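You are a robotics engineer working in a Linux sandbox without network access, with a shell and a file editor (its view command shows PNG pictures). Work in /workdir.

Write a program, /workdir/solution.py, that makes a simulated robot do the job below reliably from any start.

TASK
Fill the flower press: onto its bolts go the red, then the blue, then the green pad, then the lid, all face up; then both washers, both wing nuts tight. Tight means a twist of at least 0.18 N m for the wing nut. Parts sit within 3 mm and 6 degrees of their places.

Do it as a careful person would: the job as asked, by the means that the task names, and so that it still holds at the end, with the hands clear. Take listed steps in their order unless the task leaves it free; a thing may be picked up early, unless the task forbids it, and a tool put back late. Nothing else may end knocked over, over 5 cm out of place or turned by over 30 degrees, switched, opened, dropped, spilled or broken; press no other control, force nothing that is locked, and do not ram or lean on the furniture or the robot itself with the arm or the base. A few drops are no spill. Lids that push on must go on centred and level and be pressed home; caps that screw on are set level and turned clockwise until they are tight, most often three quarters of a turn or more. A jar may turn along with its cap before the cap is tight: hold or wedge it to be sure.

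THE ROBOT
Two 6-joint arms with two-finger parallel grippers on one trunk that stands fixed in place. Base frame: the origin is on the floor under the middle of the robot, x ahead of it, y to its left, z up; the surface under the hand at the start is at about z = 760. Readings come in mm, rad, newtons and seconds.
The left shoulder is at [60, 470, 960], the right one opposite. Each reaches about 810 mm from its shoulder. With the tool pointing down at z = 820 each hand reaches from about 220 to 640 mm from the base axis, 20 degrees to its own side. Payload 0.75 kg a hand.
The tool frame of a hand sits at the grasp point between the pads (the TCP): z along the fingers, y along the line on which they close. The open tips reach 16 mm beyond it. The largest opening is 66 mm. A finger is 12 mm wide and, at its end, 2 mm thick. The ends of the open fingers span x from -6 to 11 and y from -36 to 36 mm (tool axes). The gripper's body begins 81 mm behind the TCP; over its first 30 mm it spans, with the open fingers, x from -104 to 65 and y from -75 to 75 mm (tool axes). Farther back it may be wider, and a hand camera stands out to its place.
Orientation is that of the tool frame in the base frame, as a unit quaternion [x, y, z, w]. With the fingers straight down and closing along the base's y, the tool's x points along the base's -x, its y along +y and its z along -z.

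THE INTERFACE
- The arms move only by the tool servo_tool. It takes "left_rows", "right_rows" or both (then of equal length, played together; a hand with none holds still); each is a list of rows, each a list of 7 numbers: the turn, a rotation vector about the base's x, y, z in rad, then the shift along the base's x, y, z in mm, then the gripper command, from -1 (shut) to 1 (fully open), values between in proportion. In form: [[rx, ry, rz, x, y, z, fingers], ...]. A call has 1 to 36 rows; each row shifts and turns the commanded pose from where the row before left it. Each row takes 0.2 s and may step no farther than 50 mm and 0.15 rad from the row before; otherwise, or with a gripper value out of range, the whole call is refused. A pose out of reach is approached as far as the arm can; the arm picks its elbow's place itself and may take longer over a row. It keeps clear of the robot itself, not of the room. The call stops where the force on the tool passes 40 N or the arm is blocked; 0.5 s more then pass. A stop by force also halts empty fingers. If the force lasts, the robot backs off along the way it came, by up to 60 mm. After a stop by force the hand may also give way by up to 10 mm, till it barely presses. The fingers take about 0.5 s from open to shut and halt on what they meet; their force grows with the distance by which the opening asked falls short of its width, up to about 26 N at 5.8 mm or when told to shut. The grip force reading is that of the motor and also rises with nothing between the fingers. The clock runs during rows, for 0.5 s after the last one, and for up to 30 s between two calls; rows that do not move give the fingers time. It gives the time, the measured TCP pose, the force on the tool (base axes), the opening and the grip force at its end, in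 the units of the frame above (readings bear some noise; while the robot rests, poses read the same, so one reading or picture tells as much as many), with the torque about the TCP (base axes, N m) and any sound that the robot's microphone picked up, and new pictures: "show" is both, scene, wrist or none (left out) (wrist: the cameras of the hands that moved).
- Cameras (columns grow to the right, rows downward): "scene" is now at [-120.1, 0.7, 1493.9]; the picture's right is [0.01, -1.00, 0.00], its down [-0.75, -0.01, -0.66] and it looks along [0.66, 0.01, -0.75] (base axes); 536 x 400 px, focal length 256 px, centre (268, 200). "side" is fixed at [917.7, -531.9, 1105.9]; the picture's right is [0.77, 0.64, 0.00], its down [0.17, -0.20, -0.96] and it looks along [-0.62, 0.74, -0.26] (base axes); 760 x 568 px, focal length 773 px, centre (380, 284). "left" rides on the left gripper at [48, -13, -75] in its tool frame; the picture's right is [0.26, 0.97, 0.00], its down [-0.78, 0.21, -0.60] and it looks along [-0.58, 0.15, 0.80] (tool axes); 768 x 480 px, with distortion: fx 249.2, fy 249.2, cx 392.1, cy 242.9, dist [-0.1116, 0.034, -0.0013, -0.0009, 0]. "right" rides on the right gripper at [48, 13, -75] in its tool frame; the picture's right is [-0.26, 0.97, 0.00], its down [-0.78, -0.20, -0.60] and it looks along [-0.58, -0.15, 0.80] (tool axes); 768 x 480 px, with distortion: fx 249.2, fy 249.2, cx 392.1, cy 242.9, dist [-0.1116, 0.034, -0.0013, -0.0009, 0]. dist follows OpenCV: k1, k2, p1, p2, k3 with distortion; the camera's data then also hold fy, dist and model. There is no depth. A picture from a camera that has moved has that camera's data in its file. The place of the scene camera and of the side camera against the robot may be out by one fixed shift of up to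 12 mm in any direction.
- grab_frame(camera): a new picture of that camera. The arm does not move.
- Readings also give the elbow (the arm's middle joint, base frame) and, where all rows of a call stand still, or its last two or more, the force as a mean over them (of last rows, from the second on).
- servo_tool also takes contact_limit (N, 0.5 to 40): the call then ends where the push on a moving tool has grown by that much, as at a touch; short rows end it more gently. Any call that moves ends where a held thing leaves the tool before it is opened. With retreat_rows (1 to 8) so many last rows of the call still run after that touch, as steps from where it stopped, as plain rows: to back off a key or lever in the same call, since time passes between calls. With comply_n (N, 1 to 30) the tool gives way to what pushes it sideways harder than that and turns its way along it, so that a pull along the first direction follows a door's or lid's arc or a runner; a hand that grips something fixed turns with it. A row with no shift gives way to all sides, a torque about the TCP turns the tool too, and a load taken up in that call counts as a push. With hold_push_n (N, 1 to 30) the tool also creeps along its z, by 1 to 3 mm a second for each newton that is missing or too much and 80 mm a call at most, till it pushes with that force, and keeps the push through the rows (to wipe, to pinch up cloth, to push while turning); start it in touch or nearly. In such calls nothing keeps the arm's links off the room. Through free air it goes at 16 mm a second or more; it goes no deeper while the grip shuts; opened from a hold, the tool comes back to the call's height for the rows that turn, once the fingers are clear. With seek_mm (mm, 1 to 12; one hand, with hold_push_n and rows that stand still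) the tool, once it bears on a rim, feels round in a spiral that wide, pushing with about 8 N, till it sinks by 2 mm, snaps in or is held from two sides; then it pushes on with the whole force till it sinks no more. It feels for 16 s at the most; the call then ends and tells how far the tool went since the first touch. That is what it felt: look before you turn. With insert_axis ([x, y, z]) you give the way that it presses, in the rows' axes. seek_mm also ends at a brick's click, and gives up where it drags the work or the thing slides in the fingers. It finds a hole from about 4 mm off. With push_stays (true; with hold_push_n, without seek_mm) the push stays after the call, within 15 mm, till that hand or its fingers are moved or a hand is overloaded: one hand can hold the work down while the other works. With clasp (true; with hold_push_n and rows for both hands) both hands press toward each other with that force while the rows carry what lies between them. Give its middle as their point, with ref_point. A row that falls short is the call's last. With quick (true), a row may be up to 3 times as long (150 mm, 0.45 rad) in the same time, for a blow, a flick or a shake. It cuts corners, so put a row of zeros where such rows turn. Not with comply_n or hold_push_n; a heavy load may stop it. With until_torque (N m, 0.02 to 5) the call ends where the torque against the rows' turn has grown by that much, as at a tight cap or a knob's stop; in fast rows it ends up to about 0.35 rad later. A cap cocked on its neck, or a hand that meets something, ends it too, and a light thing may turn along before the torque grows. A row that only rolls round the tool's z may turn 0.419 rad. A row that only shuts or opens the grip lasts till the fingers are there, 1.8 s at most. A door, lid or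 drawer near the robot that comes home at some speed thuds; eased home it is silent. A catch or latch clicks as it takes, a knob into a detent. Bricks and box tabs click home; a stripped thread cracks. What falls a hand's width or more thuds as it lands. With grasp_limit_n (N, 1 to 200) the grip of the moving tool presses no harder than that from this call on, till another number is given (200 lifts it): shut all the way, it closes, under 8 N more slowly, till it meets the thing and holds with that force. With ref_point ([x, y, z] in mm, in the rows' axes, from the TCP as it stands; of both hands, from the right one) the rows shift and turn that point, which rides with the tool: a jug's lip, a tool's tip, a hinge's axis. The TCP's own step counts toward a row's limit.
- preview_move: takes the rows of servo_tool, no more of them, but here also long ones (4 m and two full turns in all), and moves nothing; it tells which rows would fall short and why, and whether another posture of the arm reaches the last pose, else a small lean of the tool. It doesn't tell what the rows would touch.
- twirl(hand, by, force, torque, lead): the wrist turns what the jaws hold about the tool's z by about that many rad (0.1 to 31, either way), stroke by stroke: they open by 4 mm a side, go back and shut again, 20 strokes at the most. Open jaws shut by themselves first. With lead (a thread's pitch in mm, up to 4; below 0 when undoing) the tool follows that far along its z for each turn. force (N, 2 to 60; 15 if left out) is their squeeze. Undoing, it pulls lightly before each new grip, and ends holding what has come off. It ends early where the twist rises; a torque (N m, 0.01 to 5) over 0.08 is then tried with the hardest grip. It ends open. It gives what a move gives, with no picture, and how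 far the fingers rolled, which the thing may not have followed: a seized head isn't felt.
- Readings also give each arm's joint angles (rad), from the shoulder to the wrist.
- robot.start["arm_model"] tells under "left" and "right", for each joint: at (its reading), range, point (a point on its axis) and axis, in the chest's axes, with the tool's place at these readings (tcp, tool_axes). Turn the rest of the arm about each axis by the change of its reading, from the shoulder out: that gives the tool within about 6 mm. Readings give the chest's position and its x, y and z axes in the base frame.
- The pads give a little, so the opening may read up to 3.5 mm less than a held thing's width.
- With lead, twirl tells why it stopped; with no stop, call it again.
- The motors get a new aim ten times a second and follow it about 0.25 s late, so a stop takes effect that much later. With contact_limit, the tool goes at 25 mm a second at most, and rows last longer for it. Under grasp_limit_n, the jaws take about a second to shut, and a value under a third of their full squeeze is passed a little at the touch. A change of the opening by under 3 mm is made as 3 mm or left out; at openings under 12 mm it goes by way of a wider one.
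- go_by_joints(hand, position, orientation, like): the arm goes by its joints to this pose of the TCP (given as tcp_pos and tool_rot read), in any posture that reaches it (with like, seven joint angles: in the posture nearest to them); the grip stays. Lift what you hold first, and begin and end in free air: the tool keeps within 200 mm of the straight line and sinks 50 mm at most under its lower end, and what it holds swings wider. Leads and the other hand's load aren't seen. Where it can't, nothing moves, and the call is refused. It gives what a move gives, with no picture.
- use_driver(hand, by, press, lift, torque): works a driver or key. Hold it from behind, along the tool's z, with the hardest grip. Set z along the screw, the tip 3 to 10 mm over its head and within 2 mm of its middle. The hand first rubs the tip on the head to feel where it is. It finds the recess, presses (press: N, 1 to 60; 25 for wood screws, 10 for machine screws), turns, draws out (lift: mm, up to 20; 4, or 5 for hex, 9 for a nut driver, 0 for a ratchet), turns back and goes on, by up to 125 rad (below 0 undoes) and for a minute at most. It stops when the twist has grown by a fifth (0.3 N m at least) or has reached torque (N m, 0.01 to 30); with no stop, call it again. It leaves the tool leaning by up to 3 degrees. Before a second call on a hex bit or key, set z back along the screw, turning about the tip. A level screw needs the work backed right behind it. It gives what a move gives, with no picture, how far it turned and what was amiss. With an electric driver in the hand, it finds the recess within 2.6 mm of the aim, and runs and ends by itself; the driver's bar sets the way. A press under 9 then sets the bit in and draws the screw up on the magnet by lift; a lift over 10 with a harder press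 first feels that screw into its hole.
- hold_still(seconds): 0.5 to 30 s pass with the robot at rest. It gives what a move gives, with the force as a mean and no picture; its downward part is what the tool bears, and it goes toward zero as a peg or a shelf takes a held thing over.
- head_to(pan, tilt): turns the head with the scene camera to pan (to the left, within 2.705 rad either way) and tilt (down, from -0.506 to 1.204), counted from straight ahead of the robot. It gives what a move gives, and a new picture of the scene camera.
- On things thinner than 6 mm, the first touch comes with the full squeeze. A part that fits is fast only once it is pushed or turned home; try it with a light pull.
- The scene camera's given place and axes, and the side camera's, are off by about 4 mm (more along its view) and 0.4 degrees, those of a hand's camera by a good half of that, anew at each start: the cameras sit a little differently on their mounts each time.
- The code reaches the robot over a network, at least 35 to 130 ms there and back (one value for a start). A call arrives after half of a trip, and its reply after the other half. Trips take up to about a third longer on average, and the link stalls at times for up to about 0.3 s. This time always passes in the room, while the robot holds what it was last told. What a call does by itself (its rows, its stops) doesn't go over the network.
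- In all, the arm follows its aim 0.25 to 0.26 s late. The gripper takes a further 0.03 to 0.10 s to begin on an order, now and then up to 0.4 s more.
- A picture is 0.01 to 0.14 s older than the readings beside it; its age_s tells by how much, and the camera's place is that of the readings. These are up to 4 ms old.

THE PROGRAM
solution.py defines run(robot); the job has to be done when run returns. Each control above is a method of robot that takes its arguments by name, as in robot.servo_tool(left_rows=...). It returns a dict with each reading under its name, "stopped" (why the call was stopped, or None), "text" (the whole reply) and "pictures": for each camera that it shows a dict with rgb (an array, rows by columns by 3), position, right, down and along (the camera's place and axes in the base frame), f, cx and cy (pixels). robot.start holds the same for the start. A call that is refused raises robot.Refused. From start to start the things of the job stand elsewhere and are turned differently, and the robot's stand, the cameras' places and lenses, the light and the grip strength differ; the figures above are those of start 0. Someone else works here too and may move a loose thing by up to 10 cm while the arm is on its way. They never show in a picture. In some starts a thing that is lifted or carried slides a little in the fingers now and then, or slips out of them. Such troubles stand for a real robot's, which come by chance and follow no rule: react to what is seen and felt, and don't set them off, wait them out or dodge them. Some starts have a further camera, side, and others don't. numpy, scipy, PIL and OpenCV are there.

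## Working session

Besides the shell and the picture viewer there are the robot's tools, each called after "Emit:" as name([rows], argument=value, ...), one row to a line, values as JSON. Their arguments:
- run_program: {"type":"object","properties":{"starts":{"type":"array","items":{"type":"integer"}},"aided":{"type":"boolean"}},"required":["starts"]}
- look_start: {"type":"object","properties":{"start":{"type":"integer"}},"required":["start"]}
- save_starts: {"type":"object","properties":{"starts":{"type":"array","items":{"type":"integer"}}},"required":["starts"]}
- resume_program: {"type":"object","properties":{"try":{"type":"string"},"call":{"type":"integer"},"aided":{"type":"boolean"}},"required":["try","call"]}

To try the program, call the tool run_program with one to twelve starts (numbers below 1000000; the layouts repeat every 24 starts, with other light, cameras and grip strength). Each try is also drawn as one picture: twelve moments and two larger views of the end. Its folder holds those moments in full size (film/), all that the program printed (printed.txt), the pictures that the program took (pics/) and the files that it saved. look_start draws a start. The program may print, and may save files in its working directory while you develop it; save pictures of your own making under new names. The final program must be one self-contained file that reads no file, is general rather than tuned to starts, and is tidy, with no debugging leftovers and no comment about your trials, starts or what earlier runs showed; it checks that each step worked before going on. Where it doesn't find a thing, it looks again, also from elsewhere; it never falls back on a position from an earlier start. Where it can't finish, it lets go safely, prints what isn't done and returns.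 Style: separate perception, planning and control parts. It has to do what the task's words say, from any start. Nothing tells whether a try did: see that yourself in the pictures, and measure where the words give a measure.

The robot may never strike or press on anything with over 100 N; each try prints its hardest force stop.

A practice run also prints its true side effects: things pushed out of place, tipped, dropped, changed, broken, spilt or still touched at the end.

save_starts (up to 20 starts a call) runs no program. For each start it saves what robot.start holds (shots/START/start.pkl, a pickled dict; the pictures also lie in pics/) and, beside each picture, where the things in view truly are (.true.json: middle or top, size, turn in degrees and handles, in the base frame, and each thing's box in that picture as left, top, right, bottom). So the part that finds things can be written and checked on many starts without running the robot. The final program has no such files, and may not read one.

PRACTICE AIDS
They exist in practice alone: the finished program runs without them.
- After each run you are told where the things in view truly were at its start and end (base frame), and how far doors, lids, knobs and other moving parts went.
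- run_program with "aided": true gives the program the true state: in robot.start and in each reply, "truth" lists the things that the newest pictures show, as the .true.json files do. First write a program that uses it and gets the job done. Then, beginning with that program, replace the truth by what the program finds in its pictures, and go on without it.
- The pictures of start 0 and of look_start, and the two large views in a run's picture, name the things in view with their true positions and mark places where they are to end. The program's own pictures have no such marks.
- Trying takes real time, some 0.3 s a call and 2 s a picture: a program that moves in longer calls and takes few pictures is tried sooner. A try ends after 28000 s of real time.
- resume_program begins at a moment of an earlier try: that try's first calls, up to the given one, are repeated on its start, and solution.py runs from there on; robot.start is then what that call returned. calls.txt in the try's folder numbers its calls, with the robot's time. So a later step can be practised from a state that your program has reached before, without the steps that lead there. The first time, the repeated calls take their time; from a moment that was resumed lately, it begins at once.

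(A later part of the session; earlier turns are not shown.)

```bash
cd /workdir && cat src/40_scene.py
```

```text
# ======================================================================================
# Perception 4: finding the parts and keeping track of them
# ======================================================================================

AREA_LOW, AREA_CELLS, AREA_CELL = np.array([190.0, -480.0]), (200, 320), 3.0
AREA = np.dstack([*np.meshgrid(*(low + AREA_CELL * np.arange(n) for low, n in zip(AREA_LOW, AREA_CELLS)), indexing="ij"),
                  np.full(AREA_CELLS, TABLE_Z)])
VIEW_PLAY = spread(0.6, 0.6, 0.004, 0.004)      # how well two views agree once the arms' errors are known

Match = namedtuple("Match", "support pose covariance")
NO_MATCH = Match(0.0, None, None)


def area_cells(points):
    index = ((points[:, :2] - AREA_LOW) / AREA_CELL).round().astype(int)
    return tuple(np.clip(index, 0, np.array(AREA_CELLS) - 1).T)


def gaps_to(points, obstacles):
    """About how far each point is from the nearest of the (shape, pose) pairs."""
    return np.min([shape.gap(apply(invert(T), points)) for shape, T in obstacles], 0)


def convincing(view, shape, sighting, blockers):
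    """Polished steel mirrors its surroundings, so its colour proves nothing."""
    return (sighting.support > shape.least_support and sighting.amount > shape.least_amount
            and (shape.colour in (None, "steel") or view.colour_share(shape, sighting.pose, blockers) > 0.4))


class Scene:
    """The parts and the table. A part has no pose while it is lost, carried or built into the press."""

    def __init__(self, kinematics, cameras):
        self.estimator = Estimator(kinematics, cameras)
        self.press, self.lid = Part("press", Press()), Part("lid", Slab("wood"))
        self.pads = [Part(colour + " pad", Slab(colour)) for colour in ("red", "blue", "green")]
        self.washers = [Part("washer", Washer()) for _ in SIDES]
        self.nuts = [Part("wing nut", Nut()) for _ in SIDES]
        self.rack = None
        self.bare_votes, self.table = np.zeros(AREA_CELLS), np.ones(AREA_CELLS, bool)

    def forget(self):
        for part in self.known():
            part.lose(None)
        self.rack, self.bare_votes[:], self.table[:] = None, 0, True
        self.estimator.forget_arms()

    def known(self, but=None):
        parts = self.press, self.lid, *self.pads, *self.washers, *self.nuts
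        return [part for part in parts if part.pose is not None and part is not but]

    def things(self, but=None):
        return [(part.shape, part.pose) for part in self.known(but)]

    def obstacles(self, but=None):
        return self.things(but) + [(Stand(), np.eye(4))] + [(Rack(), self.rack)] * (self.rack is not None)

    def blockers(self, view, but=None):
        return self.things(but) + view.in_the_way

    # ---- The table

    def _area_plan(self, view, z, but=None):
        """Colours of the work area at the heights z, and which cells the view shows well and clear of known parts."""
        rgb, shown = view.plan(AREA_LOW, AREA_CELLS, AREA_CELL, z)
        shown &= flat_distance(AREA, view.eye) < 1.3 * (view.eye[2] - z)
        rays = (AREA + np.multiply.outer(z - TABLE_Z, UP))[shown] - view.eye
        shown[shown] = view.sees(view.eye + rays * (1 - 6 / rays[:, 2:]), self.blockers(view, but))
        return rgb / view.white, shown

    def note_table(self, view):
        rgb, shown = self._area_plan(view, TABLE_Z)
        bare = (rgb.min(2) > 0.55) & (rgb.min(2) > 0.8 * rgb.max(2))
        self.bare_votes += shown * np.where(bare, 1.0, -1.5)

    def distance_to_things(self, but=None):
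        return gaps_to(AREA.reshape(-1, 3) + UP * 5, self.obstacles(but)).reshape(AREA_CELLS)

    def _floor_heights(self):
        """For each cell of the area: the height of the table, or of the press or the rack on it."""
        heights, points = np.full(AREA_CELLS, TABLE_Z), AREA.reshape(-1, 3) + UP * 3
        for solid, T in ((Rack.solids[0], self.rack), (self.press.shape.stack, self.press.pose)):
            if T is not None:
                heights[gaps_to(points, [(solid, T)]).reshape(AREA_CELLS) < 0] = TABLE_Z + solid.depth[2]
        return heights

    def map_table(self, views):
        """Find the part of the table top that holds nothing but the things of the job."""
        for view in views:
            self.note_table(view)
        plain = ndimage.binary_opening((self.bare_votes > 0) | (self.distance_to_things() < 16), iterations=2)
        regions, _ = ndimage.label(plain)
        self.table = regions == regions[area_cells(self.press.middle[None])]

    def on_table(self, points):
        return self.table[area_cells(points)]

    def surface_under(self, point):
        """Height of the surface at a point, and whether a small part there might lean on something."""
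        column = np.append(point[:2], 0) + np.outer(np.arange(TABLE_Z + 0.5, TABLE_Z + BOLT_TOP), UP)
        gaps = gaps_to(column, [(shape, T) for shape, T in self.obstacles() if not shape.small])
        z = np.max(column[gaps < 0, 2] + 0.5, initial=TABLE_Z)
        return z, bool((gaps[column[:, 2] > z + 3] < np.minimum(column[column[:, 2] > z + 3, 2] - z - 1, 12)).any())

    def spot_under(self, point):
        """Where to look for what has been let go of at a point."""
        return np.append(point[:2], self.surface_under(point)[0] + 7)

    # ---- Finding a part

    def _spots(self, views, part):
        """Places whose colour or contrast suits the part, the likeliest first."""
        shape, small = part.shape, part.shape.small
        z = self._floor_heights() + 7 if small else np.full(AREA_CELLS, TABLE_Z + shape.height + 6)
        total, count = np.zeros(AREA_CELLS), np.zeros(AREA_CELLS)
        for view in views:
            rgb, shown = self._area_plan(view, z, part)
            mass = likeness(shape.colour, rgb)
            if shape.colour == "steel":
                coarse = np.clip(rgb * 180, 0, 255).astype(np.uint8)
                around = cv2.medianBlur(coarse, 21).astype(float)
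                mass *= ramp(np.abs(coarse - around).max(2) / (around.max(2) + 40), 0.04, 0.14)
            total += mass * shown
            count += shown
        mass, cells = total / (count + 0.1), shape.size / AREA_CELL
        if shape.colour == "wood":
            mass = ndimage.grey_opening(mass, 5)
        merit = near = ndimage.gaussian_filter(mass, 0.17 * cells)
        peaks = (near == ndimage.maximum_filter(near, int(0.6 * cells))) & (near > 0.1)
        if small:
            ring = (circle(16)[:, :2] * 0.75 * cells).round().astype(int)
            merit = near / (0.12 + np.sort([np.roll(near, step, (0, 1)) for step in ring], 0)[-4:].mean(0))
        merit = merit * (0.2 + ndimage.binary_erosion(ndimage.binary_fill_holes(self.table), iterations=6))
        return np.column_stack([AREA[peaks][:, :2], z[peaks]])[np.argsort(-merit[peaks])]

    def _guesses(self, view, part, point, radius):
        """Poses, each with its covariance, in which the part might lie near the point."""
        shape = part.shape
        if part is self.press:
            floors, play = [TABLE_Z], 0
        elif self.rack is None:
            floors, play = [RACK_Z], 0
        elif isinstance(shape, Slab):
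            floors, play = [TABLE_Z + 2, RACK_Z, RACK_Z + 12], spread(2, 6, 0.12, 0)
        else:
            floors, play = [self.surface_under(point)[0]], 0
        return [(T, shape.freedom(T) + play) for z in floors for T in match_poses(
            view, shape, [shifted(T, np.append(point[:2], z)) for T in shape.rests()], radius, 3 + 3 * (part in self.nuts))]

    def _leaning_guesses(self, views, part, point, radius):
        """The same for a part that leans on something."""
        if isinstance(part.shape, Slab):
            return [(T, spread(2.5, 3, 0.08, 0.04)) for T in tumbled_poses(views, part.shape, point, self.on_table)]
        if part.shape.small and self.surface_under(point)[1]:
            return [(shifted(T, UP * 2), play + spread(0, 2, 0.15, 0))
                    for view in views[:2] for T, play in self._guesses(view, part, point, radius)]
        return []

    def _views_of(self, views, part, points):
        """The views that show most of these points, the nearest first."""
        showing = [view for view in views if view.sees(points, self.blockers(view, part)).mean() > 0.45
                   and np.linalg.norm(points.mean(0) - view.eye) < 380]
        return sorted(showing, key=lambda view: np.linalg.norm(points.mean(0) - view.eye) / view.sees(points).mean() ** 2)

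    def _match(self, views, part, T, covariance):
        """Fit one pose to several views."""
        supports = []
        for view in views:
            blockers = self.blockers(view, part)
            sighting = best_sighting(view, part.shape, [T], covariance + VIEW_PLAY, blockers)
            if convincing(view, part.shape, sighting, blockers):
                rows, values = sighting.equations()
                S = rows @ (covariance + VIEW_PLAY) @ rows.T + np.eye(6)
                gain = np.linalg.solve(S, rows @ covariance).T
                T = nudged(T, gain @ (values + rows @ step_between(T, view.pose @ sighting.in_camera)))
                covariance = covariance - gain @ S @ gain.T
                supports.append(sighting.support)
            elif not supports:
                break
            else:
                supports.append(min(sighting.support, 0.8 * part.shape.least_support))
        return Match(sum(supports) / (len(views) + 0.2), T, covariance)

    def _is_another(self, part, point):
        """Does a known part of the same colour lie at this point?"""
        return any(other.shape.colour == part.shape.colour and flat_distance(other.middle, point) < min(0.6 * part.shape.size, 35)
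                   for other in self.known(part))

    def _has_room(self, part, T):
        """Could the part be at T, given the other things?"""
        core = apply(T, part.shape.face * [1, 1, 0] + UP * part.shape.height / 2)
        return (not self._is_another(part, apply(T, part.shape.middle)) and core[:, 2].min() > TABLE_Z - 6
                and np.median(gaps_to(core, self.obstacles(part))) > 0)

    def _face_checked(self, views, slab, T):
        """The pose T or, if the print shows that the other side is the top, the one turned over."""
        votes = []
        for candidate in (T, slab.shape.turned_over(T)):
            shares = [view.print_share(slab.shape, candidate, self.blockers(view, slab)) for view in views]
            votes.append((max((share for share in shares if share is not None), default=slab.shape.least_print), candidate))
        return max(votes, key=lambda vote: vote[0])[1]

    def _best_match(self, views, part, point, radius, belief=()):
        """Look for the part near a point, also starting from the (pose, covariance) pairs in `belief`."""
        shape, is_slab = part.shape, isinstance(part.shape, Slab)
        views = self._views_of(views, part, point + circle(12) * min(0.5 * shape.size, 50))[:4]

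        def better(best, views, guesses):
            matches = (self._match(views, part, *guess) for guess in guesses)
            return max([best] + [match for match in matches if self._has_room(part, match.pose)], key=lambda match: match.support)

        best = better(NO_MATCH, views, belief)
        orders = [views[first:] + views[:first] for first in range(len(views))]
        for tries, order in enumerate(orders):
            if best.support < shape.sure_support - 0.04 * tries:
                best = better(best, order, self._guesses(order[0], part, point, radius))
        if best.support < shape.sure_support - 0.06:
            guesses = self._leaning_guesses(views, part, point, radius)
            for order in orders:
                best = better(best, order, guesses)
        return best._replace(pose=self._face_checked(views, part, best.pose)) if is_slab and best.support else best

    def _accept(self, part, match, enough):
        if match.support > enough:
            self.estimator.put(part, match.pose, match.covariance + spread(0.8, 0, 0, 0.004))
        part.sure = match.support > enough
        return part.sure

    def identify(self, views, part, point):
        """Do these close views show the part near the point?"""
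        shape, belief = part.shape, []
        if part.pose is not None:
            belief = [(part.pose, self.estimator.cov[part.slot, part.slot] + shape.freedom(part.pose))]
        part.lose(point)
        return self._accept(part, self._best_match(views, part, point, 10 + 0.4 * shape.size, belief), shape.fair_support)

    def search(self, views, part):
        """Look for the part all over the views. Unless it is found beyond doubt, returns the likeliest spots."""
        spots = []
        for spot in [spot for spot in self._spots(views, part) if not self._is_another(part, spot)][:5]:
            match = self._best_match(views, part, spot, 0.45 * part.shape.size)
            if self._accept(part, match, part.shape.sure_support):
                return []
            if match.support > part.shape.least_support + 0.04:
                spots.append((match.support, apply(match.pose, part.shape.middle)))
            else:
                spots.append((0, spot))
        return [spot for _, spot in sorted(spots, key=lambda entry: -entry[0])]

    # ---- Tracking in the newest view

    def _follow(self, view, part, shape, play):
        blockers = self.blockers(view, part)
        if view.expected_edges(shape, part.pose, blockers).weight.sum() < shape.least_amount:
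            return None
        doubt = self.estimator.doubt(part.pose[:3, 3], part) + spread(play, play / 2, play / 200, play / 100)
        guesses, sideways = [part.pose], np.sqrt(doubt[0, 0] + doubt[1, 1])
        vague = sideways > 2.5 and shape.colour
        if vague:
            turns = np.arange(-4, 5) * 5 / max(shape.size, 60)
            guesses += match_poses(view, shape, [nudged(part.pose, np.eye(6)[5] * a) for a in turns], 4 * sideways, 2)
        sighting = best_sighting(view, shape, guesses, doubt, blockers)
        if vague and sighting.support < shape.sure_support - 0.04:
            return None
        return sighting if convincing(view, shape, sighting, blockers) else None

    def track(self, view, part):
        """Refine the part's pose; False if the view doesn't show it there."""
        sighting = self._follow(view, part, part.shape, 1.0)
        layered = part is self.press and part.shape.height > BASE_HEIGHT
        return bool(sighting) and self.estimator.absorb(part, sighting, 0.8 if layered else 0.08)

    def track_bolt(self, view, bolt):
        sighting = self._follow(view, self.press, bolt, 0.5)
        distance = np.linalg.norm(apply(self.press.pose, bolt.tip) - view.eye)     # from afar, its glints pass for edges
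        return bool(sighting) and self.estimator.absorb(self.press, sighting, 0.15 + ramp(distance, 130, 180))

    def held_pose(self, view, shape, expected):
        """The pose of a held part in the tool's frame, or None, and whether it has slid from the expected one."""
        own = View(view.raw, view.camera, None, None)
        own.pose, own.clear = view.camera.mount, view.clear
        firm = best_sighting(own, shape, [expected], np.diag([0.8, 0.25, 0.6, 0.02, 0.03, 0.03]) ** 2)
        if firm.support < shape.least_support + 0.2:
            pitch = 8 / shape.size
            starts = [nudged(expected, np.array([x, 0, z, 0, angle, 0]))
                      for x, z, angle in itertools.product((-4, 0, 4), (0, 3), (-2 * pitch, -pitch, 0, pitch, 2 * pitch))]
            loose = best_sighting(own, shape, starts, np.diag([3, 0.4, 2, 0.06, pitch, 0.06]) ** 2)
            if loose.support > max(firm.support + 0.12, 0.8 * shape.least_support):
                return loose.pose, True
        return (firm.pose if firm.support > 0.8 * shape.least_support else None), False

    # ---- The first look around, while the arms' errors are still unknown

    def _discover(self, view, part):
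        shape, blockers = part.shape, self.blockers(view, part)
        for spot in self._spots([view], part)[:2]:
            for T, freedom in self._guesses(view, part, spot, 80):
                if view.colour_share(shape, T, blockers) < 0.4 or view.sees(apply(T, shape.face), blockers).mean() < 0.7:
                    continue
                sighting = best_sighting(view, shape, [T], self.estimator.doubt(T[:3, 3]) + freedom, blockers)
                if sighting.support > 0.58 and sighting.support_of("hole", "bolt") > 0.5:
                    found = level_pose(*sighting.pose[:2, 3], T[2, 3], yaw_of(sighting.pose))
                    self.estimator.put(part, found, spread(50, 0.2, 0.002, 0.3))
                    if self.estimator.absorb(part, sighting):
                        return
                    part.pose = None

    def study(self, view):
        """Learn the arm's errors from the pads and the press in a view. Until the rack is placed, add new ones."""
        self.estimator.begin(view)
        marks = *self.pads, self.press
        known = [part for part in marks if part.pose is not None and np.linalg.norm(part.middle - view.eye) < 330]
        amounts = {part: view.expected_edges(part.shape, part.pose).weight.sum() for part in known}
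        view.agreements = [self.track(view, part) for part in sorted(known, key=amounts.get, reverse=True) if amounts[part] > 90]
        for part in marks:
            if part.pose is None and self.rack is None:
                self._discover(view, part)
        return view

    def _pads_on(self, rack):
        return [pad for pad in self.pads if pad.pose is not None and flat_distance(apply(rack, Rack.places), pad.middle).min() < 8
                and abs(wrap(yaw_of(pad.pose) - yaw_of(rack), np.pi)) < 3 * DEG]

    def _place_rack(self, views):
        """Under as many pads as can be; where that leaves a choice, its edges decide."""
        options = [level_pose(*apply(pad.pose, -place)[:2], TABLE_Z, yaw_of(pad.pose))
                   for pad in self.pads if pad.pose is not None for place in Rack.places]
        most = max(len(self._pads_on(T)) for T in options)
        self.rack = max((T for T in options if len(self._pads_on(T)) == most), key=lambda T: sum(
            sighting.support * sighting.amount
            for sighting in (Sighting(view, Rack(), T, T, spread(2, 0.5, 0.004, 0.01), self.blockers(view)) for view in views)))

    def restudy(self, views):
        """Go over the views afresh, now that the arms' errors are about known, with the press and the pads on the rack
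        as marks of known height. Returns whether the views of each arm mostly agree."""
        for view in views:
            self.estimator.begin(view)
        self._place_rack(views[::3])
        self.estimator.doubt_arms()
        for side in SIDES:
            self.estimator.absorb_fingers([view for view in views if view.side == side])
        marks = *self._pads_on(self.rack), self.press
        for part in self.known():
            if part in marks:
                z = TABLE_Z if part is self.press else RACK_Z
                self.estimator.put(part, level_pose(*part.pose[:2, 3], z, yaw_of(part.pose)), spread(20, 0.15, 0.002, 0.1))
                part.sure = True
            else:
                part.lose(part.middle)
        for view in views:
            self.study(view)
        self.estimator.anchor(self.press)
        for view in views:
            self.estimator.begin(view)
        self._place_rack(views[::3])
        return all(np.mean([False] + [agrees for view in views if view.side == side for agrees in view.agreements]) > 0.55
                   for side in SIDES)
```

```bash
cd /workdir && cat src/65_handling.py
```

```text
# ======================================================================================
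# Control 3: handling
# ======================================================================================

NUT_SINKS, PITCH = 2.7, 1.0         # how far a nut drops over its bolt before the thread begins
TIGHT_READING = 0.33                # N m at the wrist: the 0.18 asked for, the joint's friction and a margin


class HoleSearch:
    """Where a bolt may be from where it was seen, given the places at which a part has failed to drop over it."""

    def __init__(self, catch):
        steps = np.arange(-25, 26) * catch / 5
        self.catch, self.offsets = catch, np.dstack(np.meshgrid(steps, steps, [0.0]))
        distance = np.linalg.norm(self.offsets, axis=2) / catch
        self.belief = np.exp(-0.5 * distance ** 2) + 0.03 * np.exp(-0.1 * distance ** 2)

    def best(self):
        return self.offsets.reshape(-1, 3)[ndimage.gaussian_filter(self.belief, 3).argmax()]

    def rule_out(self, offset):
        self.belief *= 1 - 0.85 * np.exp(-(flat_distance(self.offsets, offset) / self.catch) ** 4)


class Hands(Lookout):
    """Picks things up, sets them down, puts them over the bolts and turns the nuts."""

    def __init__(self, robot):
        super().__init__(robot)
        self.attempt = None

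    def pick(self, move):
        arm, part = move.arm, move.part
        self.attempt = Attempt(arm, part, move.grip.tool[:3, 2], move.goal[:3, 3])
        self.travel(arm, move.grip.above(55))
        arm.open_to(max(move.grip.opening, 44))
        self.scene.estimator.loosen_height(arm.side)
        part.sure = False
        for height in (55, 20, 35):
            self.go_straight(arm, move.grip.above(height), 90)
            if self.scene.track(self.look(arm), part) and height < 55:
                break
        else:
            raise Setback("the %s is no longer where it was" % part.name)
        grip = move.grip
        arm.open_to(grip.opening)
        self._lower_around(arm, grip)
        if not arm.shut_on(grip.widths):
            raise Setback("the fingers missed the %s" % part.name)
        hold = invert(arm.tool) @ part.pose
        across = apply(hold, part.shape.hull)[:, 1]
        arm.load = Load(part, shifted(hold, -Y_AXIS * (across.min() + across.max()) / 2), grip, part.pose)
        part.lose(part.middle)

    def _lower_around(self, arm, grip):
        for height, lift in ((12, 2.5), (0, 0.7)):
            self.go_straight(arm, grip.above(height), 40, learn=bool(height))
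            if arm.settle(grip.above(height), FINGERTIP, 0.7 + height / 12, lift, tries=5) > 4 + height / 4:
                raise Setback("the %s hand is held up" % arm.side)
        if grip.bear:
            arm.bear_down(grip.bear)

    @staticmethod
    def check_load(arm):
        if not arm.holds(arm.load.grip.widths):
            raise Setback("the %s has slipped" % arm.load.part.name)

    def let_go(self, arm, z=None):
        """Open and rise. The part is expected where it was held, or level below there at the height z."""
        load, arm.load = arm.load, None
        T = arm.tool @ load.hold
        self.scene.estimator.put(load.part, T if z is None else level_pose(*T[:2, 3], z, yaw_of(T)), spread(1.5, 1.5, 0.02, 0.03))
        arm.open_to(load.grip.opening)
        self.go_straight(arm, shifted(arm.tool, UP * 45), learn=False)

    def _lay_flat(self, arm):
        """Lower the upper end of a slab that stands on the other end, as far as the hand can. It swivels in the fingers."""
        slab, start, path = arm.load.part, arm.tool, []
        corners = apply(start @ arm.load.hold, slab.shape.hull)
        lever = apply(start, FINGERTIP) - corners[np.argsort(corners[:, 2])[:2]].mean(0)
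        for angle in np.arange(4 * DEG, np.arcsin(unit(lever)[2]) - 4 * DEG, 4 * DEG):
            tool = shifted(start, turn(unit(np.cross(UP, lever)) * angle) @ lever - lever)
            if np.isinf(self.planner.strain(arm, tool) + self.planner.crowding(arm, tool, SLAB_OPENING, slab)):
                break
            path.append(self.planner.joints(arm, tool))
        if path:
            arm.glide(path, speed=40, learn=False)

    def put_down(self, arm, goal):
        """How the part has come to rest remains to be seen."""
        part, tool = arm.load.part, goal @ invert(arm.load.hold)
        self.travel(arm, shifted(tool, UP * 10))
        self.check_load(arm)
        self.go_straight(arm, shifted(tool, UP * 1.5), 25)
        arm.settle(shifted(tool, UP * 1.5), FINGERTIP, 3, 1.2, 0.05, tries=3)
        arm.bear_down(1.5)
        if not part.shape.small and abs(goal[2, 0]) > 0.8:
            self._lay_flat(arm)
        self.let_go(arm)
        part.lose(self.scene.spot_under(part.middle))

    def carry(self, move):
        self.pick(move)
        self.put_down(move.arm, move.goal)

    def _put_back(self, arm):
        """Set the load down as it lay or, if the hand can't do that, as the hand stood."""
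        load = arm.load
        if self.planner.best_goal(arm, load.part, load.hold, load.grip.opening, [Goal(load.origin, 0)]):
            self.put_down(arm, load.origin)
        else:
            now, before = (apply(T, load.part.shape.hull)[:, 2].min() for T in (load.grip.tool @ load.hold, load.origin))
            self.put_down(arm, shifted(load.grip.tool @ load.hold, UP * max(before - now, 0)))

    def _free(self, arm):
        if arm.load and arm.opening < 1:
            arm.load.part.lose(self.scene.spot_under(apply(arm.tool, FINGERTIP)))
            arm.load = None
        if arm.load and arm.load.origin is not None:
            with contextlib.suppress(Setback):
                self._put_back(arm)
        if arm.load:
            self.let_go(arm)
        elif apply(arm.tool, FINGERTIP)[2] < OVERHEAD:
            arm.open_to(min(max(arm.fingers, arm.opening + 14), FULL_OPENING))
            self.go_straight(arm, shifted(arm.tool, UP * 50), learn=False)

    def free_hands(self):
        """Put back what is carried, let go of all else and rise clear."""
        for arm in self.arms.values():
            with contextlib.suppress(Setback):
                if not arm.holds_press:
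                    self._free(arm)
        with contextlib.suppress(Setback):
            self.release_press()

    def recover(self):
        """After a setback: note what has failed, and free the hands."""
        if self.attempt:
            self.planner.failures.append(self.attempt)
        self.attempt = None
        self.free_hands()

    # ---- Over the bolts

    def _see_load(self, arm, view):
        """Measure the load's pose in the hand; returns whether it has slid."""
        self.check_load(arm)
        load = arm.load
        hold, slid = self.scene.held_pose(view, load.part.shape, load.expected)
        if hold is None:
            raise Setback("the %s can't be made out in the fingers" % load.part.name)
        load.hold, load.expected = hold, hold if slid else load.expected
        tipped = angle_between((load.grip.tool @ hold)[:3, 2], load.origin[:3, 2])
        if tipped > (7 if load.part in self.scene.nuts else 15) * DEG:
            raise Setback("the %s has tipped in the fingers" % load.part.name)
        return slid

    def _tool_for(self, arm, place, shift):
        """The tool's pose that has the load at `place` in the frame of the press, then shifted."""
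        return shifted(self.scene.press.pose @ place @ invert(arm.load.hold), shift)

    def _see_bolts(self, arm, place, bolts):
        scene, press = self.scene, self.scene.press
        points = apply(press.pose, [point + rim for bolt in bolts for point in (bolt.tip, bolt.foot + UP * bolt.seat)
                                    for rim in 6 * circle(4)])
        scene.estimator.loosen(press, spread(0.5, 0.05, 0.001, 0.004))
        scene.estimator.loosen_height(arm.side)
        peeks = self.planner.peeks(arm, self.cameras[arm.side], self._tool_for(arm, place, UP * 11), points)
        self.travel(arm, peeks[0])
        seen = False
        for tool in peeks:
            self.go_straight(arm, tool, 90)
            view = self.look(arm)
            self._see_load(arm, view)
            seen = scene.track(view, press)
            seen |= any([scene.track_bolt(view, bolt) for bolt in bolts])
        if not seen:
            press.sure = False
            raise Setback("the press is no longer where it was")

    def _touch_down(self, arm, tool, catch, depth):
        """Bring the load just over its place and bear down. Returns how far from there it landed."""
        point = arm.load.hold[:3, 3]
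        self.go_straight(arm, shifted(tool, UP * 6), learn=False)
        arc = arm.shoulder_arc(point)[0]
        spin = 0.03 if arm.load.part.shape.small else 0.005
        arm.settle(shifted(tool, arc * 3.5), point, catch, 1.4, spin, tries=4)
        height = -arm.miss(tool, point)[2]
        arm.settle(shifted(tool, arc * height), point, 0.4 * catch, 1.0, spin)
        landing = -arm.miss(tool, point)[:3]
        arm.bear_down(landing[2] + depth)
        return landing - arc * landing[2]

    def depth_on(self, arm, bolts):
        """How far the load's underside is below the tips of the bolts, at the least."""
        return apply(invert(arm.tool @ arm.load.hold) @ self.scene.press.pose, [bolt.tip for bolt in bolts])[:, 2].min()

    def landings(self, arm, place, bolts, catch, enough):
        """Try to get the load's holes over the bolts, and yield whenever it has sunk by `enough`.
        At `place` its underside is level with their tips; it drops over them from up to `catch` off."""
        search, depths, sunk = HoleSearch(catch), [0.0], False
        for attempt in range(12):
            if sunk or attempt % 4 == 0:
                self._see_bolts(arm, place, bolts)
            offset, level = search.best(), np.clip(np.median(depths), -2.5, 1.5)
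            tool = self._tool_for(arm, place, offset - UP * level)
            search.rule_out(offset + self._touch_down(arm, tool, catch, enough + 6))
            if self._see_load(arm, self.look(arm)):
                search = HoleSearch(catch)
            depths.append(self.depth_on(arm, bolts))
            sunk = depths[-1] > level + enough
            if sunk:
                yield
            self.go_straight(arm, shifted(arm.tool, UP * 8), 30, learn=False)
        raise Setback("the %s won't go over the bolt" % arm.load.part.name)

    def lower_load(self, arm, seat):
        """Down along the bolts until the load, or the fingertips under it, are at `seat` in the frame of the press."""
        tips = apply(invert(arm.load.hold), finger_corners(FINGER_CUTS[:1], 0, 0))[:, 2].min()
        seat = shifted(seat, UP * max(-tips, 0))
        step = -arm.miss(self._tool_for(arm, seat, 0), arm.load.hold[:3, 3])[:3] * [0.5, 0.5, 1]
        for _ in range(3):
            self.go_straight(arm, shifted(arm.tool, -step), 25, learn=False)
            self.check_load(arm)
            step = -arm.miss(self._tool_for(arm, seat, 0), arm.load.hold[:3, 3])[2] * UP
            if step[2] < 1.8:
                return
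        if step[2] > 5:
            raise Setback("the %s sticks on the bolts" % arm.load.part.name)

    # ---- The press

    def hold_press(self, move):
        """Grip the base, slide it to the move's goal and hold it down there."""
        arm, press = move.arm, self.scene.press
        self.pick(move)
        hold, arm.load, arm.holds_press = arm.load.hold, None, True
        self._note_press(arm.tool @ hold)
        tool = move.goal @ invert(press.pose) @ arm.tool
        if flat_distance(tool[:3, 3], arm.tool[:3, 3]) > 3:
            self.go_straight(arm, tool, 50, learn=False)
            arm.settle(tool, FINGERTIP, 3, 3, 0.03, tries=2)
        self.go_straight(arm, shifted(arm.tool, -UP * 8), 20, learn=False)
        self._note_press(arm.tool @ hold)

    def _note_press(self, T):
        self.scene.estimator.put(self.scene.press, level_pose(*T[:2, 3], TABLE_Z, yaw_of(T)), spread(1.2, 0.2, 0.005, 0.012))

    def release_press(self):
        for arm in (arm for arm in self.arms.values() if arm.holds_press):
            arm.holds_press = False
            arm.follow([arm.q], learn=False)
            arm.open_to(SLAB_OPENING)
            self.go_straight(arm, shifted(arm.tool, UP * 60), learn=False)
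            self._note_press(self.scene.press.pose)
            self.scene.press.sure = self.scene.track(self.look(arm), self.scene.press)

    def slide_press(self, move):
        self.hold_press(move)
        self.release_press()

    # ---- Turning a nut

    def _turn(self, arm, tool, hub, end, step, push):
        """Turn the gripped nut clockwise until the last joint is at `end` or the nut is tight. Returns whether it is."""
        angle, firm = end - arm.wrist, 0
        path = self.planner.stroke(arm, shifted(tool, -UP * push), hub, angle)
        arm.load.origin = None
        for piece in np.array_split(path, min(int(abs(angle) / step) + 1, len(path))):
            arm.follow(list(piece), learn=False, rest=False)
            self.check_load(arm)
            firm = firm + 1 if arm.torque[2] > TIGHT_READING - 0.04 else 0
            if arm.torque[2] > TIGHT_READING and (firm > 1 or arm.twist > TIGHT_READING):
                return True
        return False

    def _release_nut(self, arm, z):
        """Relax the wrist, open, and note where the nut is on its bolt."""
        arm.follow([arm.q], learn=False, rest=False)
        nut, T = arm.load.part, arm.tool @ arm.load.hold
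        arm.load = None
        self.scene.estimator.put(nut, level_pose(*T[:2, 3], z, yaw_of(T)), spread(1.0, 0.3, 0.01, 0.08))
        arm.open_to(Nut.size + 14)

    def _is_on_bolt(self, arm):
        """Nudge the held nut both ways along the press: on the bolt it can't move against the hand that holds the press."""
        tool, along, places = shifted(arm.tool, -UP * 3), self.scene.press.pose[:3, 0], []
        for shift in (4.5, -4.5, 0):
            self.go_straight(arm, shifted(tool, along * shift), 25, learn=False)
            places.append((arm.tool - self.planner.other(arm).tool)[:3, 3] @ along)
        self.check_load(arm)
        return places[0] - places[1] < 3

    def start_nut(self, arm, bolt):
        """Put the held nut over the bolt and turn it as far as the wrist goes, so that the thread takes."""
        tip, origin = apply(self.scene.press.pose, bolt.tip), arm.load.origin
        tool = hub_tool(tip, self.planner.azimuth_at(arm, tip, WRIST_TURN - 20 * DEG))
        place = invert(self.scene.press.pose) @ level_pose(*tip, yaw_of(tool @ arm.load.hold))
        for _ in self.landings(arm, place, [bolt], 0.55, NUT_SINKS / 3):
            angle = arm.wrist + WRIST_TURN
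            self._turn(arm, arm.tool, (arm.tool @ arm.load.hold)[:3, 3], -WRIST_TURN, 7.0, 4.0)
            if self._is_on_bolt(arm):
                self._release_nut(arm, tip[2] - NUT_SINKS - PITCH * angle / (2 * np.pi))
                return
            arm.load.origin = origin

    def _over_nut(self, arm, nut):
        """The tool's pose at which a stroke begins."""
        hub = nut.pose[:3, 3]
        middle = self.planner.azimuth_at(arm, hub, STROKE_END[arm.side] + 110 * DEG)
        return hub_tool(hub, middle + wrap(yaw_of(nut.pose) - middle, np.pi))

    def return_to_nut(self, arm, nut, T):
        """Lower the open hand around a nut that is already on its bolt, at about the pose T."""
        self.scene.estimator.put(nut, T, spread(1.5, 0.5, 0.02, 0.1))
        self.travel(arm, shifted(self._over_nut(arm, nut), UP * 30))
        arm.open_to(Nut.size + 14)
        if not self.scene.track(self.look(arm), nut):
            nut.sure = False
            raise Setback("the wing nut is no longer on its bolt")
        self.go_straight(arm, self._over_nut(arm, nut), 40)

    def turn_nut(self, arm, nut, seat):
        """One stroke: turn the open hand back, grip the hub and turn on. Returns whether the nut is tight."""
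        start = self.planner.joints(arm, self._over_nut(arm, nut))
        back = self.planner.stroke(arm, self._over_nut(arm, nut), nut.pose[:3, 3], arm.wrist - arm.kin.sense * start[5])
        arm.follow(back[-2::-1] + [start])
        nut.sure = False
        self.scene.track(self.look(arm), nut)
        tool, hub = self._over_nut(arm, nut), nut.pose[:3, 3]
        grip = Grip(tool, Nut.size + 14, held_widths(Nut.width), 0)
        if arm.settle(tool, FINGERTIP, 0.8, 1.2, 0.06, tries=5) > 4 or not arm.shut_on(grip.widths):
            raise Setback("the fingers missed the nut's hub")
        arm.load = Load(nut, invert(tool) @ nut.pose, grip, None)
        before, near_seat = arm.wrist, hub[2] < seat + 1.3
        tight = self._turn(arm, tool, hub, STROKE_END[arm.side], 0.45 if near_seat else 7.0, 1.0)
        self._release_nut(arm, max(seat, hub[2] - PITCH * (before - arm.wrist) / (2 * np.pi)))
        return tight and hub[2] < seat + 2
```

```bash
cd /workdir && cat src/46_planner.py
```

```text
# ======================================================================================
# Planning 2: which arm, which grip, where to, and by which way
# ======================================================================================

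OUTWARD = {"left": 1, "right": -1}
HOPELESS = 25.0                                     # no plan may cost more
OVERHEAD = TABLE_Z + 90                             # above all things of the job
STROKE_END = {"left": -45 * DEG, "right": -135 * DEG}       # of the last joint; keeps the hand's back outward
WRIST_TURN = 160 * DEG
EASY_REACH = 550.0                                  # from the shoulder, for a hand that points straight down


class Move(namedtuple("Move", "arm part grips_for choice goal cost")):
    """An arm is to take a part to the pose `goal`."""

    @property
    def grip(self):
        """The chosen grip, for the part as it is now believed to lie."""
        return self.grips_for(self.part)[self.choice]


# A move as it was tried: which way the fingers pointed, and the point where the part was to go.
Attempt = namedtuple("Attempt", "arm part direction target")


def least_gap(points, obstacles, margin=0.0):
    return np.min(gaps_to(points, obstacles) - margin)


def turned_goals(T, count, cost=0.0):
    return [Goal(T @ level_pose(0, 0, 0, 2 * np.pi * i / count), cost) for i in range(count)]


class Planner:
    def __init__(self, scene, arms):
        self.scene, self.arms, self.failures = scene, arms, []

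    def other(self, arm):
        return next(other for other in self.arms.values() if other is not arm)

    def other_hand(self, arm):
        return gripper(round(self.other(arm).opening)), self.other(arm).tool

    # ---- What a pose costs

    @staticmethod
    def strain(arm, tool):
        """Grows toward the limits of the arm's reach and of its wrist, and as the hand's body nears the table."""
        slack, height = arm.kin.slack(tool), apply(tool, Gripper.BODY_CORNERS)[:, 2].min() - TABLE_Z
        q = arm.kin.solve(tool, 0.13) if slack > 9 and height > 4 else None
        if q is None or arm.kin.solve(shifted(tool, UP * 55)) is None:
            return np.inf
        return (1.5 * ramp(slack, 45, 10) ** 2 + 1.5 * ramp(height, 26, 4) ** 2 + ramp(q[4], 0.75, 0.25)
                + ramp(abs(q[3]), 0.9, 2.0) + 0.5 * ramp(np.abs(arm.kin.limits - q[:, None]).min(), 0.3, 0.0) + 0.05 * abs(q[5]))

    def crowding(self, arm, tool, opening, but=None):
        """Grows as the hand nears a thing; the fingertips may graze what is right under them."""
        skin = gripper(opening).skin
        points, back = apply(tool, skin), FINGERTIP[2] - skin[:, 2]
        obstacles = self.scene.obstacles(but) + [self.other_hand(arm)] * self.other(arm).holds_press
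        gap = least_gap(points + np.outer(back < 60, 4 * UP), obstacles, 0.03 * back)
        return np.inf if gap < 0.5 or points[:, 2].min() < TABLE_Z - 2 else 2.5 * ramp(gap, 5, 0.5) ** 2

    def pinches_more(self, grip, part):
        """Would the closing fingers catch something besides the part?"""
        swept = np.linspace(*(finger_corners(FINGER_CUTS[:1], grip.opening, side) for side in (-1, 1)), 14).reshape(-1, 3)
        return least_gap(apply(grip.tool, swept) + UP * 2, self.scene.obstacles(part)) < 0

    # ---- Choosing a move

    def best_goal(self, arm, part, hold, opening, goals, bound=HOPELESS):
        """The goal that is cheapest for a part held at the pose `hold` in the tool's frame, with its whole cost."""
        best, to_tool = None, invert(hold)
        options = [Goal(goal.pose, goal.cost + self.strain(arm, goal.pose @ to_tool)) for goal in goals if goal.cost < bound]
        for T, cost in sorted(options, key=lambda goal: goal.cost)[:12]:
            if cost < bound:
                cost += self.crowding(arm, T @ to_tool, opening, part)
            if cost < bound:
                best, bound = Goal(T, cost), cost - 0.03
        return best

    def _distrust(self, arm, part, grip, goals):
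        """Grows with each failed attempt of this kind, so that the next one is made another way."""
        return 0.7 * sum(failure.arm is arm and failure.part is part and failure.direction @ grip.tool[:3, 2] > 0.99
                         and any(flat_distance(failure.target, goal.pose[:3, 3]) < 25 for goal in goals)
                         for failure in self.failures) ** 2

    def choose(self, arms, part, grips_for, goals, bound=HOPELESS):
        """The cheapest way for one of the arms to take the part to one of the goals, or None."""
        best, cheapest, grips = None, min((goal.cost for goal in goals), default=HOPELESS), grips_for(part)
        picks = [(grip.cost + self.strain(arm, grip.tool) + self._distrust(arm, part, grip, goals), arm, i)
                 for arm in arms for i, grip in enumerate(grips)]
        for cost, arm, i in sorted(picks, key=lambda pick: pick[0]):
            if cost + cheapest < bound and not self.pinches_more(grips[i], part):
                tool, opening = grips[i][:2]
                cost += self.crowding(arm, tool, opening, part)
                goal = self.best_goal(arm, part, invert(tool) @ part.pose, opening, goals, bound - cost)
                if goal:
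                    best, bound = Move(arm, part, grips_for, i, goal.pose, cost + goal.cost), cost + goal.cost - 0.03
        return best

    # ---- Places to put things

    def _working_y(self, arm):
        """How far toward its own side the arm needs the press in order to turn a nut."""
        shoulder = arm.kin.shoulder
        aside = np.sqrt(max(EASY_REACH ** 2 - (self.scene.press.middle[0] - shoulder[0]) ** 2, 200 ** 2))
        return shoulder[1] - OUTWARD[arm.side] * (aside + BOLT_X)

    def waiting_room(self, points, worker):
        """How far the worker's nut would be, at these points, from where the press slides and the other hand holds it."""
        press, sign = self.scene.press, OUTWARD[worker.side]
        x, y = press.middle[:2]
        ends = {arm.side: OUTWARD[arm.side] * max(OUTWARD[arm.side] * np.array([y, self._working_y(arm)]))
                for arm in self.arms.values()}
        half_x, half_y = np.abs(press.pose[:2, :2]) @ [SLAB_LENGTH / 2, SLAB_WIDTH / 2]
        from_lane = np.maximum.reduce([np.abs(points[..., 0] - x) - half_x, points[..., 1] - ends["left"] - half_y,
                                       ends["right"] - half_y - points[..., 1]])
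        return np.minimum(from_lane, flat_distance(points, (x, self._working_y(worker) - sign * BOLT_X, 0)) - 150)

    def free_spots(self, part, carrier, user):
        """A few roomy points of the table or the rack, each with a cost, where `carrier` can leave a small part for `user`.
        They keep near the rack, because white things farther back look like bare table."""
        scene, inland = self.scene, ndimage.distance_transform_edt(self.scene.table) * AREA_CELL
        safe = (inland > 30) & ((AREA[..., 0] < scene.rack[0, 3] + 205) | (flat_distance(AREA, part.middle) < 15))
        bays = apply(scene.rack, Rack.bays)
        points, inland = np.vstack([AREA[safe], bays]), np.append(inland[safe], np.full(len(bays), 60))
        room = np.append(scene.distance_to_things(part)[safe], gaps_to(bays + UP * 10, scene.things(part)))
        cost = (3 * ramp(room, 55, 25) ** 2 + 3 * ramp(inland, 75, 30) ** 2 + flat_distance(points, part.middle) / 500
                + np.maximum(flat_distance(points, user.kin.shoulder) - EASY_REACH + 10, 0) / 20
                + (np.maximum(flat_distance(points, carrier.kin.shoulder) - EASY_REACH - 50, 0) / 40) ** 2)
        if part in scene.nuts:
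            cost += (8 if carrier is user else 1) * ramp(self.waiting_room(points, user), 52, 32)
        cost[room < 25] = np.inf
        spots = []
        while len(spots) < 5 and cost.min() < HOPELESS:
            spots.append((points[cost.argmin()], cost.min()))
            cost += 6 * ramp(flat_distance(points, spots[-1][0]), 75, 15) ** 2
        return spots

    def _rising_cost(self, arm, part, T):
        """What it will cost to take a part that lies at T with the hand leaning toward its top, so as to stand it up."""
        grips = [grip for grip in span_grips(Part(part.name, part.shape, T)) if grip.tool[:3, 2] @ T[:3, 2] < -0.45]
        costs = [(self.strain(arm, grip.tool), grip) for grip in grips[::2]]
        return min([6] + [cost + self.crowding(arm, grip.tool, grip.opening, part) for cost, grip in costs if cost < 6])

    def table_goals(self, part, carrier, user, attitudes):
        """The attitudes, which are goals about the origin, turned every way on free spots."""
        goals = [Goal(level_pose(*point, yaw * DEG) @ T, cost + extra + 3 * (carrier is not user))
                 for point, cost in self.free_spots(part, carrier, user) for T, extra in attitudes for yaw in range(0, 360, 30)]
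        return [Goal(T, cost + (T[2, 2] < 0.5 and self._rising_cost(user, part, T))) for T, cost in goals]

    def relay(self, part, user):
        """The cheapest move that gets a small part upright or at least nearer to `user`, or None."""
        shape = part.shape
        if tilt_of(part.pose) < 35 * DEG:
            ways = [(grips_for, [Goal(np.eye(4), 0)]) for grips_for in (upright_grips, askew_grips)[:1 + isinstance(shape, Nut)]]
        else:
            as_it_lies = Goal(shifted(part.pose, -np.append(part.middle[:2], apply(part.pose, shape.hull)[:, 2].min())), 7)
            sense = np.sign(part.pose[2, 1])
            tipped = [Goal(shape.resting(0, sense * tip * DEG), cost) for tip, cost in ((0, 0), (10, 0.2), (19, 0.9), (27, 2.5))]
            if tilt_of(part.pose) > 105 * DEG:
                tipped.append(Goal(shape.resting(0, sense * np.pi / 2), 4))
            ways = [(span_grips, tipped + [as_it_lies]), (axis_grips, [as_it_lies])]
        best = None
        for (grips_for, attitudes), arm in itertools.product(ways, (user, self.other(user))):
            goals = self.table_goals(part, arm, user, attitudes)
            best = self.choose([arm], part, grips_for, goals, best.cost if best else HOPELESS) or best
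        return best

    def _slab_places(self, slab):
        """Goals for a slab to lie face up on the rack."""
        places = [self.scene.rack @ pose(place) for place in Rack.places]
        return [goal for T in places if least_gap(apply(T, slab.shape.skin), self.scene.things(slab)) > 3
                for goal in turned_goals(T, 2, flat_distance(T[:3, 3], self.scene.press.middle) / 300)]

    def relay_slab(self, slab):
        """The cheapest move to the rack that leaves a slab face up or, failing that, better placed; or None."""
        places, tilt = self._slab_places(slab), tilt_of(slab.pose)
        elsewhere = [Goal(T, cost) if tilt < np.pi / 2 else Goal(slab.shape.turned_over(T), cost + 12)
                     for T, cost in places if flat_distance(T[:3, 3], slab.middle) > 30 or np.sin(tilt) > 0.2]
        ways = [(slab_grips, elsewhere)]
        if abs(slab.pose[2, 1]) > 0.45:
            ways.append((edge_grips, [Goal(hinged(T, Y_AXIS * side * SLAB_WIDTH / 2, -X_AXIS * side * roll * DEG), cost + (roll - 40) / 20)
                                      for T, cost in places for side in (-1, 1) for roll in (40, 50, 60, 68)]))
        if tilt > 130 * DEG:
            ways.append((end_grips, [Goal(hinged(T, X_AXIS * end * SLAB_LENGTH / 2, Y_AXIS * end * pitch * DEG), cost + (pitch - 60) / 8)
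                                     for T, cost in places for end in (-1, 1) for pitch in (60, 70, 80)]))
        moves = (self.choose(self.arms.values(), slab, *way) for way in ways)
        return min(filter(None, moves), key=lambda move: move.cost, default=None)

    def can_slide(self, goal):
        """Is the press's straight way to the goal free, and on the table?"""
        press = self.scene.press
        step, obstacles = step_between(press.pose, goal), self.scene.obstacles(press)
        edge = shell(Prism.board(SLAB_LENGTH, SLAB_WIDTH, 3, 7))
        enough = min(12.0, least_gap(apply(press.pose, edge), obstacles) - 3)
        swept = np.vstack([apply(nudged(press.pose, step * share), edge) for share in (0.2, 0.5, 1.0)])
        return least_gap(swept, obstacles) > enough and self.scene.on_table(swept).mean() > 0.98

    def slide(self, goals):
        """The cheapest move that slides the press to one of the goals, or None."""
        return self.choose(self.arms.values(), self.scene.press, press_grips, [goal for goal in goals if self.can_slide(goal.pose)])

    def make_room(self, plan):
        """The shortest slide of the press after which `plan` finds a move, or None."""
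        press, now = self.scene.press, self.scene.press.pose
        for x, y in sorted(itertools.product((0, -12, -25, 15, 40), range(-200, 201, 40)), key=np.linalg.norm)[1:]:
            move = self.slide([Goal(shifted(now, (x, y, 0)), 0)])
            if move:
                press.pose = shifted(now, 0.85 * np.array([x, y, 0]))
                helps, press.pose = plan(), now
                if helps:
                    return move
        return None

    def press_goals(self, worker, bolt, home):
        """Poses of the press, near its home, in which `worker` can turn a nut on the bolt."""
        now, goals = self.scene.press.pose, []
        askew = wrap(yaw_of(self.scene.rack) - yaw_of(home), np.pi)
        for x, y, share in itertools.product(range(-48, 13, 12), range(-220, 221, 10), (0, 0.5, 1)):
            T = nudged(home, np.array([x, y, 0, 0, 0, share * askew]))
            tool = self.stroke_start(worker, apply(T, bolt.tip))
            cost = (flat_distance(T[:3, 3], now[:3, 3]) + flat_distance(T[:3, 3], home[:3, 3])) / 200 + abs(share * askew)
            if worker.kin.slack(tool) > 22:
                goals.append(Goal(T, cost + 2 * self.strain(worker, tool)))
        free = (goal for goal in sorted(goals, key=lambda goal: goal.cost) if goal.cost < HOPELESS and self.can_slide(goal.pose))
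        return list(itertools.islice(free, 60))

    # ---- Strokes that turn a nut

    @staticmethod
    def azimuth_at(arm, point, wrist):
        """Which way a hand faces that points straight down at a point with its last joint at `wrist`."""
        return azimuth_of(point - arm.kin.shoulder - arm.kin.stand) + wrist + arm.kin.sense * arm.kin.offsets[5]

    def stroke_start(self, arm, hub):
        return hub_tool(hub, self.azimuth_at(arm, hub, STROKE_END[arm.side] + np.pi))

    def stroke(self, arm, tool, hub, angle):
        """The joint path that turns a pose by the angle about the upright through `hub`."""
        turns = np.linspace(0, angle, int(abs(angle) / 0.14) + 2)[1:]
        return [self.joints(arm, pose(hub, turn(UP * part)) @ shifted(tool, -hub), [0]) for part in turns]

    # ---- Paths

    @staticmethod
    def joints(arm, tool, leeway=(0, 2, 5, 10, 20, 35, -10, -30)):
        """Joint angles for the pose or, if it is out of reach, for one that is nearer by some of the leeway."""
        inward = unit((arm.kin.shoulder - tool[:3, 3]) * [1, 1, 0])
        for distance in leeway:
            q = arm.kin.solve(shifted(tool, inward * distance), 0.03)
            if q is not None:
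                return q
        raise Setback("a pose is out of the %s arm's reach" % arm.side)

    def line(self, arm, start, end):
        step = step_between(start, end)
        count = int(max(np.linalg.norm(step[:3]) / 8, np.linalg.norm(step[3:]) / 0.05)) + 1
        return [self.joints(arm, nudged(start, step * (i + 1) / count)) for i in range(count)]

    def route(self, arm, tool, floor=0.0):
        """Joint paths up, across and down to a pose, as low as the things on the way allow but not under `floor`."""
        skin = gripper(round(max(arm.opening, arm.fingers))).skin[::3]
        if arm.load:
            skin = np.vstack([skin, apply(arm.load.hold, arm.load.part.shape.skin)])
        obstacles = self.scene.obstacles() + [self.other_hand(arm)]

        def raised(T, height):
            return shifted(T, UP * max(0.0, height - apply(T, skin)[:, 2].min()))

        best, widest = None, -np.inf
        for height in np.unique(np.maximum(TABLE_Z + np.array([35, 60, 84, 104, 135, 190]), floor)):
            start, end = raised(arm.tool, height), raised(tool, height)
            try:
                first, last = self.joints(arm, start), self.joints(arm, end)
                count = int(np.abs((last - first) * [600, 500, 400, 220, 220, 130]).max() / 18) + 2
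                across = [self.joints(arm, raised(arm.kin.tool(q), height)) for q in np.linspace(first, last, count)]
                legs = self.line(arm, arm.tool, start), across, self.line(arm, end, tool)
            except Setback:
                continue
            gap = least_gap(np.vstack([apply(arm.kin.tool(q), skin) for q in across]), obstacles)
            if gap > widest + 1:
                best, widest = legs, gap
            if gap > 12:
                break
        if widest < 2:
            raise Setback("the %s hand has no free way" % arm.side)
        return best

    # ---- Where to look from

    @staticmethod
    def viewpoint(arm, camera, point, distance, axes, slant=0.14):
        """A pose with about these axes that shows the point from a distance; it leans as far as reach demands."""
        outward, skin = unit((point - arm.kin.shoulder) * [1, 1, 0]), gripper(FULL_OPENING).skin
        for lean in np.arange(0, 61, 3) * DEG:
            R = turn(np.cross(outward, UP) * lean) @ axes
            T = pose(point - R @ (camera.mount[:3, 3] + unit([-slant, 0, 1]) * distance), R)
            T = shifted(T, UP * max(0.0, OVERHEAD + 8 - apply(T, skin)[:, 2].min()))
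            if arm.kin.solve(T, 0.12) is not None and arm.kin.slack(T) > 22:
                return T
        return None

    def close_viewpoints(self, arm, camera, part, point):
        """Poses all around that show the place, the clearest first."""
        points, clear = point + circle(10) * min(0.5 * part.shape.size, 70), camera.clear_pixels(FULL_OPENING)
        blockers, options = self.scene.things(part) + [self.other_hand(arm)], []
        for wrist in np.array([0, 70, -70, 135, -135]) * DEG:
            axes = hand_axes(self.azimuth_at(arm, point, wrist))
            T = self.viewpoint(arm, camera, point, 185 if part.shape.small else 215, axes, 0.3)
            if T is not None and self.crowding(arm, T, FULL_OPENING) < 0.1:
                options.append((round(camera.sees(T @ camera.mount, points, clear, blockers).mean() * 3), T))
        return [T for _, T in sorted(options, key=lambda option: -option[0])]

    def peeks(self, arm, camera, tool, points):
        """Two poses beside this one from which the camera sees the points past the load, from different sides."""
        clear, shape, options = camera.clear_pixels(arm.opening), arm.load.part.shape, []
        for radius, direction in itertools.product((20, 35, 50) if shape.small else (20, 35, 50, 70, 95, 120), circle(16)):
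            T = shifted(tool, radius * direction)
            if arm.kin.solve(T) is not None and least_gap(apply(T, gripper(FULL_OPENING).skin), [self.other_hand(arm)]) > 8:
                place = T @ camera.mount
                shown = camera.sees(place, points, clear, [(shape, T @ arm.load.hold)]).mean()
                options.append((4 * shown - radius / 150, (place[:3, 3] - points.mean(0))[:2], T))
        if not options:
            raise Setback("there is no room to look at the bolts")
        _, sight, first = max(options, key=lambda option: option[0])
        sideways = unit(sight)[::-1] * [1, -1]
        return [max(options, key=lambda option: option[0] + min(abs(option[1] @ sideways) / 60, 1))[2], first]
```

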